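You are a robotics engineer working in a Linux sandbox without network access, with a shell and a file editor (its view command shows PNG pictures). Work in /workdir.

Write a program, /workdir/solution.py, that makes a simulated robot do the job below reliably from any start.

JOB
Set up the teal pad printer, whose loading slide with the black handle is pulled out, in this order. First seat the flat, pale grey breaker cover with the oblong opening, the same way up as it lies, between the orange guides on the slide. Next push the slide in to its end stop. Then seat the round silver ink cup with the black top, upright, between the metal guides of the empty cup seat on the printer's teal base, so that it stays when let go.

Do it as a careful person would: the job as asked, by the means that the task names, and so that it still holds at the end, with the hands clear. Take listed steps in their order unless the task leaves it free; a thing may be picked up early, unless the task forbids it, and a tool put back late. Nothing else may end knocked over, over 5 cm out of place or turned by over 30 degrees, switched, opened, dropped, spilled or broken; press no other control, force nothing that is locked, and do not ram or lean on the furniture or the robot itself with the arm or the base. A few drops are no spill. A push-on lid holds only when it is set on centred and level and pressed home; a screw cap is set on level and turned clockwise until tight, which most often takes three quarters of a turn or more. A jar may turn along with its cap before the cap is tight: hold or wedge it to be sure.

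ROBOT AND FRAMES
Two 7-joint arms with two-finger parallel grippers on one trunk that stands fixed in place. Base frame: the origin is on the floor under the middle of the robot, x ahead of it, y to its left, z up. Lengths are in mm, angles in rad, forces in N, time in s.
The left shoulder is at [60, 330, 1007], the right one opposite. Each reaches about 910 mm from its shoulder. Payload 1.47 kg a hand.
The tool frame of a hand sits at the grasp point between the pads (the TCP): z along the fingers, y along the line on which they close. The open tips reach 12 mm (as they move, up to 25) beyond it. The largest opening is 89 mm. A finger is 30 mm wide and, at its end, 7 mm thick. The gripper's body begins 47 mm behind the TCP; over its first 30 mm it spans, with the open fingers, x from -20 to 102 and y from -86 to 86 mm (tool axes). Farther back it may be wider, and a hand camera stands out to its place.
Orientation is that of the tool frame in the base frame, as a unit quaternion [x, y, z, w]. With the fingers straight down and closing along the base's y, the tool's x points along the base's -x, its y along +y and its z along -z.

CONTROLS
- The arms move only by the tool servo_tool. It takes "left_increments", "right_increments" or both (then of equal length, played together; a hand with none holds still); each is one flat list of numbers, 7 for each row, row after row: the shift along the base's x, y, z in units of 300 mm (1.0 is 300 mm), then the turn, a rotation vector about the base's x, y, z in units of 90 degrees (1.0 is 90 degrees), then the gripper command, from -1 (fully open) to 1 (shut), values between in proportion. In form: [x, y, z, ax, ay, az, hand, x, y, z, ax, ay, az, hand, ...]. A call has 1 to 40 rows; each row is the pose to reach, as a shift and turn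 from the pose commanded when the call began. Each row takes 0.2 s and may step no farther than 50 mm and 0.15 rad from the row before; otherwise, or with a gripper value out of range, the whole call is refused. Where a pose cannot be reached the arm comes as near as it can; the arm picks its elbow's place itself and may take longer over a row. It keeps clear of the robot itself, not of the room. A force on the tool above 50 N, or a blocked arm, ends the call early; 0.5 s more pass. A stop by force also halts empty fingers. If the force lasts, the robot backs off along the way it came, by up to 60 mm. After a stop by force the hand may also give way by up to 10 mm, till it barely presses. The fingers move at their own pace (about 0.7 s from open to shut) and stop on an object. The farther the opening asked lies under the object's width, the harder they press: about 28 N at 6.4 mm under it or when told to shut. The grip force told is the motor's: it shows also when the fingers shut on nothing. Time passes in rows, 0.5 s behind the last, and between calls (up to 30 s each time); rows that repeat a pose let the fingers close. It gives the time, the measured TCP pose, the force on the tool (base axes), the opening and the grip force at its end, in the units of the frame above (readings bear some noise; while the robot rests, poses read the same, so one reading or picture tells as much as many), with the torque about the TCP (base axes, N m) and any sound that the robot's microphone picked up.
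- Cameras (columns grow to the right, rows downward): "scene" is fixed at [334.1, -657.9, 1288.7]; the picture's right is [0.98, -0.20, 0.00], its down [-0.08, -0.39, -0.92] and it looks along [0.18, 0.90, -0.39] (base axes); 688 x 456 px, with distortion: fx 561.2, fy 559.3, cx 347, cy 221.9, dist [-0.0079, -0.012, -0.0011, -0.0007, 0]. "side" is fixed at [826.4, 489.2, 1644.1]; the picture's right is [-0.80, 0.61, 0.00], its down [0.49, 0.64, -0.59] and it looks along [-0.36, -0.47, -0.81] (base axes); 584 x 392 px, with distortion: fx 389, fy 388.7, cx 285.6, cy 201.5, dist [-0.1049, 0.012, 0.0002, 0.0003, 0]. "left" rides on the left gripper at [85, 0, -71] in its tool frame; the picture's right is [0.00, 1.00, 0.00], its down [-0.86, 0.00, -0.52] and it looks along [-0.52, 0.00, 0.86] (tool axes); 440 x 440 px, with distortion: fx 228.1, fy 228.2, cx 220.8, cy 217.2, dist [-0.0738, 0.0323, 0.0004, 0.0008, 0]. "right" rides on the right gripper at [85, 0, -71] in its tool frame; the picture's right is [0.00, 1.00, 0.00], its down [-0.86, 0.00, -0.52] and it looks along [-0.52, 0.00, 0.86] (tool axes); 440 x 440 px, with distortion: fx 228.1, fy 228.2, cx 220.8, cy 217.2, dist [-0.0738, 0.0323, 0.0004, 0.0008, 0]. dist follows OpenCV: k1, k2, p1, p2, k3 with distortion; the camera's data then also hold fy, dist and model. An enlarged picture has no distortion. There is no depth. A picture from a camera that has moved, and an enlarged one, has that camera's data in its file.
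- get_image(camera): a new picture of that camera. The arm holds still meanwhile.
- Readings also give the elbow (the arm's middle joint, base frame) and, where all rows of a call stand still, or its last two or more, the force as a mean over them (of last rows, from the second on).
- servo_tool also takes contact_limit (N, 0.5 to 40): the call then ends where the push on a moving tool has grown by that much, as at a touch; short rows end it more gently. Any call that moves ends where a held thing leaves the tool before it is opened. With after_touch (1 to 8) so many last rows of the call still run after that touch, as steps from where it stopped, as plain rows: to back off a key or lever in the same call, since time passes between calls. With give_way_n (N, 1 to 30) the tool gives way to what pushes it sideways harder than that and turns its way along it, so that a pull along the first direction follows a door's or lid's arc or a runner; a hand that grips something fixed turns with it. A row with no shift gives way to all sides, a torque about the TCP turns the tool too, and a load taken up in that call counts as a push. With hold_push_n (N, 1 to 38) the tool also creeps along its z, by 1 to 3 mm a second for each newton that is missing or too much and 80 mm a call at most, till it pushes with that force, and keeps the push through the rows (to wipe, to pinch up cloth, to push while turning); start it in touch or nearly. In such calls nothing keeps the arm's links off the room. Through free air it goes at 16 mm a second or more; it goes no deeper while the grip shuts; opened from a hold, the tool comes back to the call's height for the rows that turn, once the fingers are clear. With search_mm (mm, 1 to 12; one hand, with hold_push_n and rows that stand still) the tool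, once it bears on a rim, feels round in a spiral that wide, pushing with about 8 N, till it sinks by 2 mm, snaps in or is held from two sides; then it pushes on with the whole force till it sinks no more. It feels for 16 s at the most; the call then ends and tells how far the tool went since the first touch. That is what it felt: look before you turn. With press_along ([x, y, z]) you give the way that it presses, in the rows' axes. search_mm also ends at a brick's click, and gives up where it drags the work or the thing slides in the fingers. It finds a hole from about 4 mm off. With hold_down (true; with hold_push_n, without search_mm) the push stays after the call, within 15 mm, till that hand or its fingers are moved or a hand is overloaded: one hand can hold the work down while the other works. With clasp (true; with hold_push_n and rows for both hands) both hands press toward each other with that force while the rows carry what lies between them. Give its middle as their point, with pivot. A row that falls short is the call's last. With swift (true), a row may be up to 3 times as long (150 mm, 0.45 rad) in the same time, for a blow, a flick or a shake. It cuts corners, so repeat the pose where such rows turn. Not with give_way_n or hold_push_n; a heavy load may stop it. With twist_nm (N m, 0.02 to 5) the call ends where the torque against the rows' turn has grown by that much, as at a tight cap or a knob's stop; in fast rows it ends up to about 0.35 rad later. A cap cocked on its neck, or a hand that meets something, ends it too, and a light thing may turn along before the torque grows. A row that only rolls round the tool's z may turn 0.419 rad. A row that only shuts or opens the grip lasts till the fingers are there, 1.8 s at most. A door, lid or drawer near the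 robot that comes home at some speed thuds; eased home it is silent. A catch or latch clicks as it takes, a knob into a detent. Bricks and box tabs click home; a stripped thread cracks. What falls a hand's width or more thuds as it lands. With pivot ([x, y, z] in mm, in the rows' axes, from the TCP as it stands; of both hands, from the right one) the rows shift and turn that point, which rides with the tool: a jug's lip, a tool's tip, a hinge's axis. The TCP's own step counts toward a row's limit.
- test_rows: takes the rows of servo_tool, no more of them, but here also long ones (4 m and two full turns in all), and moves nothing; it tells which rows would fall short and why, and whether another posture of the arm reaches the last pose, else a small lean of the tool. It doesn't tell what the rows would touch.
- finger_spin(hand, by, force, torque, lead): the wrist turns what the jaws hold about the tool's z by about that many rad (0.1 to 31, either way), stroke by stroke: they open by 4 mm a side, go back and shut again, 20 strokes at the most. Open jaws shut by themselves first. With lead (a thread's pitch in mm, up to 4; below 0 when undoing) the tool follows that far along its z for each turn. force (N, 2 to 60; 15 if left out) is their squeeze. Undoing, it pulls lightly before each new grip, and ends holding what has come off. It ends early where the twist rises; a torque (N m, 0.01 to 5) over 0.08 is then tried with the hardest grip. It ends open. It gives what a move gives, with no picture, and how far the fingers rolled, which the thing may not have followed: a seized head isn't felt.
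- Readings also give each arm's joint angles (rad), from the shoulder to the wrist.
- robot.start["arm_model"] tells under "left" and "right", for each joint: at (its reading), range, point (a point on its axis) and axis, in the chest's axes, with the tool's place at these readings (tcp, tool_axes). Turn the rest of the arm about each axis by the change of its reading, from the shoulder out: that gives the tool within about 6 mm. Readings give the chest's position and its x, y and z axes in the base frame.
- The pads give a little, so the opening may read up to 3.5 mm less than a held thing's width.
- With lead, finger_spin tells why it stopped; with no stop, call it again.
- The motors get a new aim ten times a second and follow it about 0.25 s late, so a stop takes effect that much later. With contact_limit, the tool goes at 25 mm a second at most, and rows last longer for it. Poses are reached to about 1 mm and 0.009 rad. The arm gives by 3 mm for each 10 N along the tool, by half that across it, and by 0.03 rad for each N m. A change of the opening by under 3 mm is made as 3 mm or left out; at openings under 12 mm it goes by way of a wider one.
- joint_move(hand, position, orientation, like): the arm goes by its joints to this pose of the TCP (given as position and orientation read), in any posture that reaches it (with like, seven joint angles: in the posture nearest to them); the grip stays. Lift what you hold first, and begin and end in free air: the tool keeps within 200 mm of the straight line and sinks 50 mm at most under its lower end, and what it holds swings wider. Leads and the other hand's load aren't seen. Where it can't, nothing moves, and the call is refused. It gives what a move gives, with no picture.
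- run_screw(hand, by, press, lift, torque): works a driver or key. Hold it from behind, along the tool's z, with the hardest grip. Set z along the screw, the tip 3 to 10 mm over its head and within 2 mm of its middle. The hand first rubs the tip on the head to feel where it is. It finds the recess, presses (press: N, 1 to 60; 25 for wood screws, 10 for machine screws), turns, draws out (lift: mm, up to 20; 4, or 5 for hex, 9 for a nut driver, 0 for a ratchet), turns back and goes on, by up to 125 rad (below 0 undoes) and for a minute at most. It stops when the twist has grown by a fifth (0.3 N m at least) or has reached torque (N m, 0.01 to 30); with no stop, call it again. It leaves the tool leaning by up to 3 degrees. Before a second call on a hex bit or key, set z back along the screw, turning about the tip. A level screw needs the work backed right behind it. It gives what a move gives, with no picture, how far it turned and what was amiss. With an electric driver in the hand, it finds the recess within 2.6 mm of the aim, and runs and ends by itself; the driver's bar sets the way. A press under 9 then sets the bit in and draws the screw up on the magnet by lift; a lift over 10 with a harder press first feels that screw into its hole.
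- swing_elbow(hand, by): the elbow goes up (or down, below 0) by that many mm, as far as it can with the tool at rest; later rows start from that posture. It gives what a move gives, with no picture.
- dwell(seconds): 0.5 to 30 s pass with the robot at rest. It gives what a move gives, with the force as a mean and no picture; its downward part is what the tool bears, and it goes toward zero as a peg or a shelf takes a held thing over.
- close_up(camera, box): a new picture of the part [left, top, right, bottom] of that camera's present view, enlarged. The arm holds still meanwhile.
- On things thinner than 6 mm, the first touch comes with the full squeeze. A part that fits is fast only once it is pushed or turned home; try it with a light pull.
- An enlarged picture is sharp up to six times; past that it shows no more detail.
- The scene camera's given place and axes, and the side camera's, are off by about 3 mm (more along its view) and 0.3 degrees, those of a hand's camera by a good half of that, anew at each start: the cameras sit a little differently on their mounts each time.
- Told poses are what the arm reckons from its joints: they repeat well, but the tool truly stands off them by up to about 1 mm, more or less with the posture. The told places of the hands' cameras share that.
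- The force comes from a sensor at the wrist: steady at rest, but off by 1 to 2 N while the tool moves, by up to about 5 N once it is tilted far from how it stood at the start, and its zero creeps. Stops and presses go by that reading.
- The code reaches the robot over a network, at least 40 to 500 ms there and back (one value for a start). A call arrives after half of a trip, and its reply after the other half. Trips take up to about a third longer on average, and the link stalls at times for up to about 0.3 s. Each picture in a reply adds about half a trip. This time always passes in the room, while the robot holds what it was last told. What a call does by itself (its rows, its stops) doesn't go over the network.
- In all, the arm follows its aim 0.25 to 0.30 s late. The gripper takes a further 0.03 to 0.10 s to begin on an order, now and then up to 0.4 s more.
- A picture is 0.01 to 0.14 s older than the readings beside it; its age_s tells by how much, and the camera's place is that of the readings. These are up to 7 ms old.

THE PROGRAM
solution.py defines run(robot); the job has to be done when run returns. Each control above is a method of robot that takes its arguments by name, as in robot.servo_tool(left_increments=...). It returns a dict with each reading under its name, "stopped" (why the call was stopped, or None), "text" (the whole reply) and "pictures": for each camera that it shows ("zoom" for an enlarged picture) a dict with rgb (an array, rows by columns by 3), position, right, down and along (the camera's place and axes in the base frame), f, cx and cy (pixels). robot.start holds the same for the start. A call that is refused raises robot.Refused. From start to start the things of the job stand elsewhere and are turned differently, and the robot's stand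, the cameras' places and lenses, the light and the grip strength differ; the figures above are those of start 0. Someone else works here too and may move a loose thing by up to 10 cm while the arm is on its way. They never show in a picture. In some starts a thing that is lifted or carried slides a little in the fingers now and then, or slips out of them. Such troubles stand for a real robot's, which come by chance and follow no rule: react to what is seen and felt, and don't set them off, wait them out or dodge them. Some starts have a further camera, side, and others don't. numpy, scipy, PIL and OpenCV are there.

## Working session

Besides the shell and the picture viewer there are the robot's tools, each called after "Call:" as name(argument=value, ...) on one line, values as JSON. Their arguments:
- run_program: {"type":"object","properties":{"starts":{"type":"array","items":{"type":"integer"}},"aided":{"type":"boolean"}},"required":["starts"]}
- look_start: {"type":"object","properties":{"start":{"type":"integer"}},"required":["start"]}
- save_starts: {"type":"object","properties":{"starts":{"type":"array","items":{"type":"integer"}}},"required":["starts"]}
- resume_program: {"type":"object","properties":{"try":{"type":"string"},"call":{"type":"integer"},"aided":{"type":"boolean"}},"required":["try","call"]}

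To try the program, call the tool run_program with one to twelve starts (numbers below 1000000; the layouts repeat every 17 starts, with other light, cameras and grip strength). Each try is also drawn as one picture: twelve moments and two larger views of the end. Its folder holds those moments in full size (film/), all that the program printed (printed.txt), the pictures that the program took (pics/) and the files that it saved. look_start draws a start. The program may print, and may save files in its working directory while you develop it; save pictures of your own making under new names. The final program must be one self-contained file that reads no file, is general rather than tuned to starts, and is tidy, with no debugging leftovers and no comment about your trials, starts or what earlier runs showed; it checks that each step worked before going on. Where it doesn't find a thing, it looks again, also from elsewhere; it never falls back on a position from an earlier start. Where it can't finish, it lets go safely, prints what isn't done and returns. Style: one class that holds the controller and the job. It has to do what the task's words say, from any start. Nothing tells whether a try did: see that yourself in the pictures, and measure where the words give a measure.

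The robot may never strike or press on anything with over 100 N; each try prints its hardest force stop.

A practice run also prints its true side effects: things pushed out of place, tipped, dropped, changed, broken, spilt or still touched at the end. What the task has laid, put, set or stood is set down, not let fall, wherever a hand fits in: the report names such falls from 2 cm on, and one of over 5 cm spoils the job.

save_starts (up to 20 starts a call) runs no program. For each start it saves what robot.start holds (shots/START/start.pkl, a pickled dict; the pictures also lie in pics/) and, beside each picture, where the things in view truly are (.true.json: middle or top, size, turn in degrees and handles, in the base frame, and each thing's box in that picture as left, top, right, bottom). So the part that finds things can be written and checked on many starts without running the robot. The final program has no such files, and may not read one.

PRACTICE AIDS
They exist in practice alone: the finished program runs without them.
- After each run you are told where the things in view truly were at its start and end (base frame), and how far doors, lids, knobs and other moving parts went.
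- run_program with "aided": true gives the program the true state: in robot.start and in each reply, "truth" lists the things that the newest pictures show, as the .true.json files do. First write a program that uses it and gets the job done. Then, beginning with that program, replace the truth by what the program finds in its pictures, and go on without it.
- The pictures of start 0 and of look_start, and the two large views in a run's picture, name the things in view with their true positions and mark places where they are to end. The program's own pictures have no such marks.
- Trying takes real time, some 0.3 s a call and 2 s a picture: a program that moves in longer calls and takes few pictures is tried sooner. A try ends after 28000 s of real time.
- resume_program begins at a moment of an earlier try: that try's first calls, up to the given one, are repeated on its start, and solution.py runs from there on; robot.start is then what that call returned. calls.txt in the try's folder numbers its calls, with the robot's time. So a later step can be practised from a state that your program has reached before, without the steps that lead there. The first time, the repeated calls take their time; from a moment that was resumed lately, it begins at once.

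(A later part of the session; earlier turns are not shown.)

```bash
cd /workdir && cat build.sh && wc -l src/*.py && cat src/d_job.py
```

```text
#!/bin/bash
cd /workdir; cat src/[a-d]_*.py > solution.py
for x in "$@"; do cat src/z_$x.py >> solution.py; done
python3 -c "import solution" && wc -l solution.py
  147 src/a_geometry.py
  181 src/b_shapes.py
  142 src/c_vision.py
  605 src/d_job.py
   58 src/z_dev.py
   24 src/z_drop.py
 1157 total
# ---------------------------------------------------------------- the job

first, second = itemgetter(0), itemgetter(1)

TRIES = 8
HOVER = 70          # how far behind a grip the hand looks at the thing
LIFT = 12           # how high a thing is carried over the bench
RISE = 24           # how high over its nest a thing is lined up
SLACKEN = 10        # how far the fingers open to let go
DRAG_PUSH = 8       # how hard the fingertips press on a thing that they draw along, in N
REGRIP = 25         # the cost of setting a thing down on the way
SETBACK = 10        # the added cost of a grip that has gone wrong once
TOO_AWKWARD = 250
DETOURS = ((0, 0), (-48, 0), (-125, 0), (0, 70), (0, -70), (-48, 170), (-48, -170))
SEEN, FOUND, SURE = 0.62, 0.7, 0.8      # scores: of a thing where it was, of one elsewhere, of no doubt


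class PrinterSetup:
    """Drives the two arms and does the job.

    A step that goes wrong raises RuntimeError, or LookupError where a thing can't be got at.
    """

    def __init__(self, robot):
        self.robot = robot
        self.troubles = (RuntimeError, LookupError, ValueError, robot.Refused)
        self.state = dict(robot.start)
        self.opening = {hand: OPEN for hand in HANDS}
        self.printer = None
        self.loose = [COVER, CUP]
        self.nests = {}     # by a thing's name: the pose in which it is to end
        self.where = {}     # by a thing's name: the pose in which it was last seen lying
        self.leans = {}     # by a thing's name: how far it was seen to lean
        self.held = None    # the hand, the thing, its width and its pose in the tool frame
        self.choice = None  # the hand and the grip last chosen
        self.setbacks = Counter()

    # ------------------------------------------------------------ steps

    def run(self):
        steps = [("find the printer", self.find_printer),
                 ("seat the breaker cover", self.seat_cover),
                 ("push the slide in", self.push_slide),
                 ("seat the ink cup", lambda: self.seat(CUP))]
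        while steps and self.attempt(*steps[0]):
            steps.pop(0)
        if self.held:
            self.attempt("put the load down", self.let_go)
        for hand in HANDS:
            self.attempt(f"take the {hand} hand away", lambda: self.travel(hand, PARKED[hand]))
        print("Not done: " + "; ".join(name for name, _ in steps) if steps else "The printer is set up.")

    def attempt(self, name, step):
        for _ in range(TRIES):
            try:
                step()
                return True
            except self.troubles as trouble:
                print(f"Trying to {name}: {trouble}")
                self.setbacks[self.choice] += 1
        return False

    def find_printer(self):
        """Find the orange guides from afar, then measure them from close by."""
        self.printer = None
        for view in self.views_around():
            planes = [frame(625, 0, z) for z in view["position"][2] - np.geomspace(200, 700, 18) if 650 < z < 1020]
            fits = [fit(view, COVER["nest"], guess, (20, 20, 30, 0.05, 0.05, 10), share=0.8)
                    for guess in candidates(view, GUIDES, range(-40, 41, 10), planes, (375, 700))]
            pose, score = max(fits, key=lambda item: item[1] or 0, default=(None, 0))
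            if (score or 0) > SEEN:
                self.printer = self.nests[COVER["name"]] = pose
                self.survey(view)
                self.printer = self.measure_slide()
                self.nests[CUP["name"]] = self.printer @ frame(*SEAT_AT)
                return
        raise RuntimeError("the orange guides are nowhere to be seen")

    def seat_cover(self):
        """Seat the cover.  Where it can't be got at, it may lie under the slide, which then makes way."""
        try:
            self.seat(COVER)
        except LookupError:
            if not self.held:
                self.shove(ASIDE if self.is_ready(COVER) else 0)
            raise

    def seat(self, thing):
        """Bring a thing into its nest, by way of a waiting place where one grip won't do."""
        if self.held and self.held["tries"] > 1:
            self.let_go()
        for _ in range(4):
            if not self.held:
                self.find(thing)
                if not self.is_ready(thing) and abs((inv(self.printer) @ self.where[thing["name"]])[1, 3]) > 150:
                    self.shove(0)
                    continue
                self.pick(thing)
            if self.held:
                self.put_down(self.is_ready(thing))
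            if self.is_ready(thing) and self.is_seated(thing):
                return
        raise RuntimeError(f"the {thing['name']} is not in its place yet")

    def push_slide(self):
        """Push the slide by its handle till it stops; see that it went all the way, with the cover."""
        if not self.is_seated(COVER):
            self.shove(0)
            self.seat_cover()
        self.shove(STROKE)
        if self.slide_travel() < STROKE - 4:
            raise RuntimeError(f"the slide is still {STROKE - self.slide_travel():.0f} mm out")
        if not self.is_seated(COVER, within=7):
            raise RuntimeError("the cover is no longer between the guides")
        self.loose = [CUP]

    def let_go(self):
        """Set the load down at a waiting place, or failing that on what lies under it."""
        try:
            if self.held:
                self.put_down(seating=False)
        except self.troubles:
            if self.held:
                self.lower_to_touch(self.held["hand"])
                self.release(self.held["hand"])

    # ------------------------------------------------------------ handling

    def pick(self, thing):
        """Grip a thing and lift it, or draw it clear, unless a close look shows it to be in its nest."""
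        name, looked = thing["name"], False
        for _ in range(5):
            _, hand, grip, goal = self.best_grip(thing, self.where[name])
            hover, self.choice = goal @ frame(z=-HOVER), (hand, id(grip))
            if looked and self.is_at(hand, hover, 12):
                break
            self.get_ready(hand, grip["opening"])
            self.travel(hand, hover)
            looked = self.examine(hand, thing)
            if looked and self.is_seated(thing):
                return
            self.find(thing)
        else:
            raise RuntimeError(f"the {name} is not where the hand looks for it")

        self.set_opening(hand, grip["opening"])
        self.move(hand, hover, 10)
        if not grip["width"]:
            return self.drag(hand, thing, goal)
        lying = self.where[name]
        if not self.move(hand, goal, 4, limit=4) and not self.is_at(hand, goal, 4):
            self.back_away(hand, f"a finger touched something on its way round the {name}")
        if not self.examine(hand, thing) or distance(lying, self.where[name]) > 6:
            self.back_away(hand, f"the {name} is not between the fingers")
        pose = inv(self.tool(hand)) @ self.where[name]
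        self.set_opening(hand, 0)
        width = self.state[f"{hand}_grip_width"]
        if abs(width - grip["width"]) > 5:
            self.set_opening(hand, grip["opening"])
            self.back_away(hand, f"the fingers closed to {width:.0f} mm on the {name}")
        self.held = dict(hand=hand, thing=thing, width=width, pose=pose, tries=0)
        del self.where[name]
        room_to_turn = 25 * (self.leans[name] > TIPPED)
        if not self.move(hand, frame(z=LIFT + room_to_turn) @ self.tool(hand), 4, limit=10):
            raise RuntimeError(f"the {name} caught on something")

    def drag(self, hand, thing, touch):
        """Press the shut fingertips on a thing and draw it over the bench to a waiting place."""
        lying, boxes = self.where[thing["name"]], self.obstacles(without=thing)

        def cost(shift):
            steps = np.array([frame(*shift * part) for part in np.linspace(0, 1, 12)])
            return (norm(shift) / 20 + crowding(gaps(steps @ touch, hand_balls(0), boxes).min(0))
                    + crowding(gaps(steps @ lying, thing["balls"], rising_over(lying, boxes))).mean()
                    + self.strain(hand, steps @ touch).max())

        shift = min(((self.printer @ place - lying)[:3, 3] * (1, 1, 0) for place in WAITING_PLACES), key=cost)
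        if self.move(hand, touch @ frame(z=8), 3, limit=4) or not self.is_at(hand, touch, 9):
            self.back_away(hand, f"the fingertips did not come down on the {thing['name']}")
        self.send(hand, [self.tool(hand)] * 6, hold_push_n=DRAG_PUSH)
        self.send(hand, self.between(hand, self.tool(hand), frame(*shift) @ self.tool(hand), 8)[1:39],
                  hold_push_n=DRAG_PUSH)
        self.move(hand, self.tool(hand) @ frame(z=-HOVER), 10)
        del self.where[thing["name"]]

    def put_down(self, seating):
        """Carry the held thing over its place, line it up by sight and lower it to a touch."""
        held, looked = self.held, False
        hand, thing = held["hand"], held["thing"]
        held["tries"] += 1
        for _ in range(5):
            target, in_nest = self.best_place(seating)
            goal = target @ inv(held["pose"])
            # The hand stands back a little, so that its camera sees the nest past the load.
            back = -thing["sight"] * frame(yaw=facing_of(goal))[:2, 0] * in_nest
            sight = frame(*back, RISE if in_nest else LIFT) @ goal
            if looked and self.is_at(hand, sight, 10):
                break
            self.travel(hand, sight)
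            view = self.look(hand)
            self.measure_load(view)
            looked = not in_nest or self.measure_nest(view, thing)
        else:
            raise RuntimeError(f"the {thing['name']} can't be lined up")

        above = frame(z=RISE - 6 if in_nest else LIFT) @ goal
        self.move(hand, above, 6)
        touched = not self.move(hand, frame(z=-8) @ goal, 2.5, limit=4)
        height = self.tool(hand)[2, 3] - goal[2, 3]
        if not touched or height > (4.5 if in_nest else 9):
            self.move(hand, above, 6)
            raise RuntimeError(f"the {thing['name']} stopped {height:.0f} mm over its place")
        self.release(hand)
        if not self.examine(hand, thing):
            self.where.pop(thing["name"], None)

    def release(self, hand):
        held, self.held = self.held, None
        self.where[held["thing"]["name"]] = self.tool(hand) @ held["pose"]
        self.set_opening(hand, held["width"] + SLACKEN)
        self.move(hand, self.tool(hand) @ frame(z=-held["thing"]["retreat"]), 6)

    def lower_to_touch(self, hand):
        if self.move(hand, frame(z=-150) @ self.tool(hand), 3, limit=4):
            raise RuntimeError("there is nothing under the hand to set its load on")

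    def back_away(self, hand, reason):
        self.move(hand, self.tool(hand) @ frame(z=-HOVER), 10)
        raise RuntimeError(reason)

    def shove(self, travel):
        """Move the slide with the backs of the shut fingers till it is this far in, and measure it."""
        slide, stroke = self.nests[COVER["name"]], travel - self.slide_travel()
        way = slide[:3, 0] * (1 if travel else -1)
        overrun = 0 if travel == ASIDE else 14

        def cost(option):
            ends = np.array([option[1], frame(*way * abs(stroke)) @ option[1]])
            return (self.strain(option[0], ends)
                    + crowding(gaps(ends, hand_balls(0), placed(self.printer, PRINTER_BOXES)))).sum()

        hand, touch = min(((hand, slide @ hand_frame(*(PUSH_AT if travel else PULL_AT), facing, 0))
                           for hand in HANDS for facing in (90, -90)), key=cost)
        self.get_ready(hand, 0)
        self.travel(hand, frame(z=35) @ frame(*-12 * way) @ touch)
        if not self.move(hand, frame(*-12 * way) @ touch, 5, limit=5):
            self.back_away(hand, "the fingers touched something on their way to the slide")
        for limit in (8, 20, 32, 40):
            arrived = self.move(hand, frame(*way * (abs(stroke) + overrun)) @ touch, 3, limit=limit)
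            moved = (self.tool(hand) - touch)[:3, 3] @ way
            if arrived or "click" in str(self.state["heard"]) or not travel and moved > abs(stroke) - 5:
                break
        moved = frame(*way * np.clip(moved, 0, abs(stroke)))
        if self.is_seated(COVER):
            self.where[COVER["name"]] = moved @ self.where[COVER["name"]]
        self.nests[COVER["name"]] = moved @ slide
        self.move(hand, frame(*-12 * way) @ self.tool(hand), 6)
        self.move(hand, frame(z=45) @ self.tool(hand), 15)
        self.measure_slide()

    # ------------------------------------------------------------ seeing

    def look(self, camera):
        view = dict(self.robot.get_image(camera=camera)["pictures"][camera])
        view["layers"] = channels(view)
        view["balls"] = np.vstack([moved_balls(self.tool(hand), hand_balls(self.state[f"{hand}_grip_width"]))
                                   for hand in HANDS])
        return view

    def views_around(self):
        """Pictures from one lookout after the other, and last from the fixed cameras."""
        for hand, pose in LOOKOUTS:
            self.get_ready(hand, OPEN)
            self.travel(hand, pose)
            yield self.look(hand)
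        for camera in self.robot.start["pictures"]:
            if camera not in HANDS:
                yield self.look(camera)

    def find(self, thing):
        """See to it that the thing's place is known, looking from elsewhere as needed."""
        def views():
            yield from (self.look(hand) for hand in self.nearest_hands())
            yield from self.views_around()

        search = views()
        while thing["name"] not in self.where:
            view = next(search, None)
            if view is None:
                raise LookupError(f"the {thing['name']} is nowhere to be seen")
            self.survey(view, sought=thing)

    def nearest_hands(self):
        return sorted(HANDS, key=lambda hand: self.tool(hand)[2, 3])

    def examine(self, hand, thing):
        """Take a close look at a thing, and at its nest if it lies there.  True if it was seen."""
        view, name = self.look(hand), thing["name"]
        if name not in self.survey(view):
            return False
        if distance(self.where[name], self.nests[name]) < 40:
            self.measure_nest(view, thing)
        return True

    def survey(self, view, sought=None):
        """Bring the loose things' places up to date.  Gives the names of those seen."""
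        seen = []
        for thing in self.loose:
            name, boxes = thing["name"], self.solids(without=thing)
< truncated lines 322-350 >
...oxes + placed(self.printer, BENCH_BOX)).min()
        return -10 < gap < 12 + 65 * np.sin(np.radians(lean(pose)))

    def measure_slide(self):
        """Look at the guides from one and the same place in front of the printer."""
        self.get_ready("left", OPEN)
        self.travel("left", self.printer @ hand_frame(-70, 70, 110, 0, 40))
        view = self.look("left")
        if not self.measure_nest(view, COVER, span=12):
            raise RuntimeError("the orange guides don't show where they should")
        self.survey(view)
        return self.nests[COVER["name"]]

    def measure_nest(self, view, thing, span=6):
        pose, score = fit(view, thing["nest"], self.nests[thing["name"]], (8, 8, 5, 0.05, 0.05, 1),
                          self.solids(), span, share=0.25)
        if (score or 0) > 0.5:
            self.nests[thing["name"]] = pose
        return (score or 0) > 0.5

    def measure_load(self, view):
        """Measure how the held thing sits in the fingers; it may have slid or swung."""
        held = self.held
        thing, tool = held["thing"], self.tool(held["hand"])
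        slack = (10, 10, 10, 5, 5, 5) if thing is COVER else (10, 10, 10, 2, 2, 2)
        shifts = [(0, 0, 0)] + list(product((0, -12, 12), (0, 8), (0, -0.2, 0.2)))
        best = None, 0
        for x, z, swing in shifts:
            guess = tool @ rigid((x, 0, z), Rotation.from_rotvec((0, swing, 0))) @ held["pose"]
            best = max(best, fit(view, thing["edges"], guess, slack, span=6), key=lambda item: item[1] or 0)
            if best[1] > SURE:
                break
        if best[1] < SEEN:
            raise RuntimeError(f"the {thing['name']} doesn't show in the hand")
        held["pose"] = inv(tool) @ best[0]

    def is_ready(self, thing):
        """Whether a thing's nest can take it: the cover's can only with the slide pulled out."""
        return thing is CUP or self.slide_travel() < 15

    def is_seated(self, thing, within=4.5):
        name = thing["name"]
        if name not in self.where:
            return False
        offset = inv(self.nests[name]) @ self.where[name]
        skew = min(abs(wrap(yaw_of(offset) - spin)) for spin in thing["spins"]) if thing is COVER else 0
        return np.abs(offset[:3, 3]).max() < within and skew < 4 and self.leans[name] < 3

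    def slide_travel(self):
        return (inv(self.printer) @ self.nests[COVER["name"]])[0, 3]

    # ------------------------------------------------------------ planning

    def solids(self, without=None):
        """The printer and the loose things, held or lying, as boxes."""
        boxes = placed(self.printer, PRINTER_BOXES) + placed(self.nests[COVER["name"]], SLIDE_BOXES)
        for thing in (COVER, CUP):
            if thing is not without and thing["name"] in self.where:
                boxes += thing_boxes(thing, self.where[thing["name"]])
            elif thing is not without and self.held and self.held["thing"] is thing:
                boxes += thing_boxes(thing, self.tool(self.held["hand"]) @ self.held["pose"])
        return boxes

    def obstacles(self, without=None):
        return (self.solids(without) + placed(self.nests[COVER["name"]], GUIDE_BOXES)
                + placed(self.printer, KEEP_OUT))

    def wrist_roll(self, hand, poses):
        """The camera side's heading, counted from the way that the arm reaches out."""
        reach = poses[..., :3, 3] - SHOULDERS[hand]
        heading = np.degrees(np.arctan2(reach[..., 1], reach[..., 0]))
        # Near the dead angle, the last joint's reading tells on which side the wrist is.
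        bias = np.degrees(self.state[f"{hand}_joint angles"][6]) * (0.1 if hand == "left" else -0.1)
        return bias + wrap(facing_of(poses) - heading - bias), heading

    def strain(self, hand, poses):
        """How near the arm comes to its full stretch, its full fold, and the ends of its wrist's range."""
        arm = poses[..., :3, 3] - 247 * poses[..., :3, 2] - SHOULDERS[hand]
        along = (arm * poses[..., :3, 2]).sum(-1)
        stretch = np.hypot(along, np.sqrt((arm ** 2).sum(-1) - along ** 2) - 76)
        roll, _ = self.wrist_roll(hand, poses)
        tilt = np.degrees(np.arccos(np.clip(-poses[..., 2, 2], -1, 1)))
        excess = (stretch - 636) / 8, (195 - stretch) / 12, (np.abs(roll) - 155) / 12, (tilt - 76) / 4
        return 100 * np.exp(np.minimum(excess, 5)).sum(0)

    def best_spin(self, hand, thing, pose, grip, boxes, taking=False, from_here=False):
        """The cost and the thing's pose for the easiest way to take it, or to leave it, there."""
        spun = np.array([pose @ frame(yaw=spin) for spin in thing["spins"]])
        way, opening = (HOVER, grip["opening"]) if taking else (thing["retreat"], grip["width"] + SLACKEN)
        approach = np.stack([spun @ grip["pose"] @ frame(z=-back) for back in np.linspace(0, way, 4)])
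        balls = np.vstack([hand_balls(opening), hand_balls(grip["width"])])
        boxes = rising_over(pose, boxes + placed(self.printer, BENCH_BOX))
        costs = crowding(gaps(approach, balls, boxes).min(0)) + self.strain(hand, approach).max(0)
        if from_here:
            here = self.tool(hand)
            costs += [min(distance(here, hover) / 20, 8) + 3 * norm(turn_between(here, hover))
                      for hover in approach[-1]]
        return costs.min(), spun[costs.argmin()]

    def effort(self, hand, grip):
        return grip["cost"] + SETBACK * self.setbacks[hand, id(grip)] ** 2

    def places(self, thing, pose, boxes, seating):
        """The nest and the best waiting places, each with the cost of what is left to do from there."""
        nest = self.nests[thing["name"]]
        last_legs = sorted(((self.best_spin(hand, thing, nest, grip, boxes)[0] + self.effort(hand, grip), hand, grip)
                            for hand in HANDS for grip in thing["grips"] if grip["width"]), key=first)[:6]

        def option(spot, stance):
            place = self.printer @ spot @ stance
            rest = min(cost + self.best_spin(hand, thing, place, grip, boxes, taking=True)[0]
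                       for cost, hand, grip in last_legs)
            around = gaps(place, thing["balls"], rising_over(self.printer @ spot, boxes))
            detour = distance(pose, place) + distance(place, nest) - distance(pose, nest)
            return REGRIP + min(rest, 300) + crowding(around) + detour / 25, place

        options = [(0, nest)] * seating
        for stances in ([frame()], thing["sideways"] * int(lean(pose) > 45)):
            options += sorted((option(*pair) for pair in product(WAITING_PLACES, stances)), key=first)[:3]
        return options

    def best_grip(self, thing, pose):
        """The cost, hand, grip and tool pose that bring a lying thing most easily to its nest."""
        boxes, options = self.obstacles(without=thing), []
        places = self.places(thing, pose, boxes, self.is_ready(thing))
        on_bench = lean(pose) < TIPPED and (inv(self.printer) @ pose)[2, 3] < BENCH + 12
        for hand, grip in product(HANDS, thing["grips"]):
            cost, spun = self.best_spin(hand, thing, pose, grip, boxes, taking=True, from_here=True)
            if cost < TOO_AWKWARD and (grip["width"] or on_bench):
                cost += min(rest + self.best_spin(hand, thing, place, grip, boxes)[0]
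                            for rest, place in places[0 if grip["width"] else -1:])
                options.append((cost + self.effort(hand, grip), hand, grip, spun @ grip["pose"]))
        if not options:
            del self.where[thing["name"]]
            raise LookupError(f"no hand fits round the {thing['name']}")
        return min(options, key=first)

    def best_place(self, seating):
        """Where to set the held thing down, and whether that is its nest."""
        hand, thing = self.held["hand"], self.held["thing"]
        boxes, grip = self.obstacles(without=thing), dict(self.held, pose=inv(self.held["pose"]))
        options = [(rest, *self.best_spin(hand, thing, place, grip, boxes, from_here=True))
                   for rest, place in self.places(thing, self.tool(hand) @ self.held["pose"], boxes, seating)]
        rest, _, target = min(options, key=lambda option: option[0] + option[1])
        return target, rest == 0

    def between(self, hand, a, b, pace):
        """Poses from a to b; the hand rolls the way round that its wrist allows."""
        spin = sum(self.wrist_roll(hand, b)) - sum(self.wrist_roll(hand, a))
        rest = turn_between(a, frame(yaw=-spin) @ b)
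        turn = abs(np.radians(spin)) + norm(rest)
        count = int(max(distance(a, b) / pace, turn / min(0.12, pace / 150))) + 1
        part = np.linspace(0, 1, count + 1)[:, None]
        poses = np.tile(a, (count + 1, 1, 1))
        poses[:, :3, 3] += part * (b - a)[:3, 3]
        poses[:, :3, :3] = (Rotation.from_rotvec(part * (0, 0, np.radians(spin)))
                            * Rotation.from_rotvec(part * rest)).as_matrix() @ a[:3, :3]
        return poses

    def route(self, hand, goal):
        """The cheapest chain of straight legs to the goal, as (end of leg, least gap on it)."""
        start, load = self.tool(hand), self.held if self.held and self.held["hand"] == hand else None
        balls = hand_balls(self.state[f"{hand}_grip_width"])
        if load:
            balls = np.vstack([balls, moved_balls(load["pose"], load["thing"]["balls"])])
        boxes = self.obstacles(without=load and load["thing"])
        low, high = sorted((start[2, 3], goal[2, 3]))
        nodes = [start, goal]
        for end, turned in product((start, goal), repeat=2):
            for detour, z in product(DETOURS, (low, high, high + 16, max(high + 50, low + 110))):
                node = turned.copy()
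                node[:3, 3] = *(end[:2, 3] + self.printer[:2, :2] @ detour), z
                if gaps(node, balls, boxes).min() > 3:
                    nodes.append(node)
        nodes = np.array(nodes)
        spots, facings = nodes[:, :3, 3], sum(self.wrist_roll(hand, nodes))
        lengths = np.hypot(norm(spots[:, None] - spots, axis=-1), 2 * (facings[:, None] - facings))
        # A load is kept low, so that it has little way to fall.
        costs = 50 + lengths * (1 + bool(load) * ((spots[:, None, 2] + spots[:, 2]) / 2 - low) / 16)
        least = {}
        while True:
            previous, chain = dijkstra(costs, indices=0, return_predecessors=True)[1], [1]
            while chain[0] != 0:
                chain.insert(0, previous[chain[0]])
            legs = list(zip(chain, chain[1:]))
            if all(leg in least for leg in legs):
                return [(nodes[b], least[a, b]) for a, b in legs]
            for a, b in set(legs) - set(least):
                poses = self.between(hand, nodes[a], nodes[b], 12)
                room = gaps(poses, balls, boxes)
                least[a, b] = room.min()
                costs[a, b] += (lengths[a, b] + 10) * np.mean(crowding(1.5 * room) / 1.5 + self.strain(hand, poses) / 20)

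    # ------------------------------------------------------------ moving

    def tool(self, hand):
        return rigid(self.state[f"{hand}_position"], Rotation.from_quat(self.state[f"{hand}_orientation"]))

    def is_at(self, hand, pose, within):
        return distance(self.tool(hand), pose) < within and norm(turn_between(self.tool(hand), pose)) < within / 80

    def get_ready(self, hand, opening):
        """Park the other hand, unwind this arm if its shoulder has wound itself up, and set its fingers."""
        other = HANDS[hand == "left"]
        self.travel(other, PARKED[other])
        if np.abs(self.state[f"{hand}_joint angles"][0:3:2]).max() > 1.8:
            self.travel(hand, PARKED[hand])
            self.state.update(self.robot.joint_move(hand=hand, position=self.state[f"{hand}_position"],
                                                    orientation=self.state[f"{hand}_orientation"], like=PARKED_JOINTS))
        self.set_opening(hand, opening)

    def travel(self, hand, goal):
        """Go to a pose round the obstacles: briskly in the open, feeling the way where it is tight."""
        if self.is_at(hand, goal, 3):
            return
        for end, gap in self.route(hand, goal) if self.printer is not None else [(goal, np.inf)]:
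            start = self.tool(hand)
            if not (self.move(hand, end, 5, limit=7) if gap < 9 else self.move(hand, end, 20 if self.held else 40)):
                way_back = self.between(hand, self.tool(hand), start, 15)
                self.move(hand, way_back[1], 5)
                raise RuntimeError(f"the {hand} hand met something on its way")
            # An elbow that hangs out behind and aside would wind the shoulder up as the arm reaches forward.
            _, lift, twist, *_ = self.state[f"{hand}_joint angles"]
            if lift < -0.25 and 0.8 < abs(twist) < 1.8:
                self.state.update(self.robot.swing_elbow(hand=hand, by=100))

    def move(self, hand, goal, pace, limit=None):
        """Go straight to a pose, `pace` mm a row.  False if a touch stopped the hand."""
        while True:
            poses = list(self.between(hand, self.tool(hand), goal, pace)[1:])
            part = poses[:20 if pace > 10 else 38]
            self.send(hand, part + part[-1:], **({"contact_limit": limit} if limit else {}))
            self.check_hold()
            if self.state["stopped"]:
                return False
            if not self.is_at(hand, part[-1], 12):
                raise RuntimeError(f"the {hand} arm fell short")
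            if len(part) == len(poses):
                return True

    def set_opening(self, hand, opening):
        if opening != self.opening[hand]:
            self.opening[hand] = opening
            self.send(hand, [self.tool(hand)] * 3)

    def send(self, hand, poses, **options):
        start, command = self.tool(hand), 1 - 2 * self.opening[hand] / OPEN
        rows = [[*(pose - start)[:3, 3] / 300, *turn_between(start, pose) / (np.pi / 2), command] for pose in poses]
        reply = self.robot.servo_tool(**{f"{hand}_increments": np.ravel(rows).tolist()}, **options)
        self.state.update({"heard": None, **reply})

    def check_hold(self):
        """Notice a load that has left the fingers, and take the hand off it."""
        if not self.held or self.state[f"{self.held['hand']}_grip_width"] > self.held["width"] - 8:
            return
        hand, name, self.held = self.held["hand"], self.held["thing"]["name"], None
        self.send(hand, [self.tool(hand)] * 4)
        width = self.state[f"{hand}_grip_width"]
        if width > 5:   # the fingers have caught a narrower part of it
            self.lower_to_touch(hand)
            self.set_opening(hand, min(width + SLACKEN, OPEN))
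        self.move(hand, frame(z=HOVER) @ self.tool(hand), 15)
        self.set_opening(hand, OPEN)
        raise RuntimeError(f"the {name} slipped out of the fingers")


def run(robot):
    PrinterSetup(robot).run()
```

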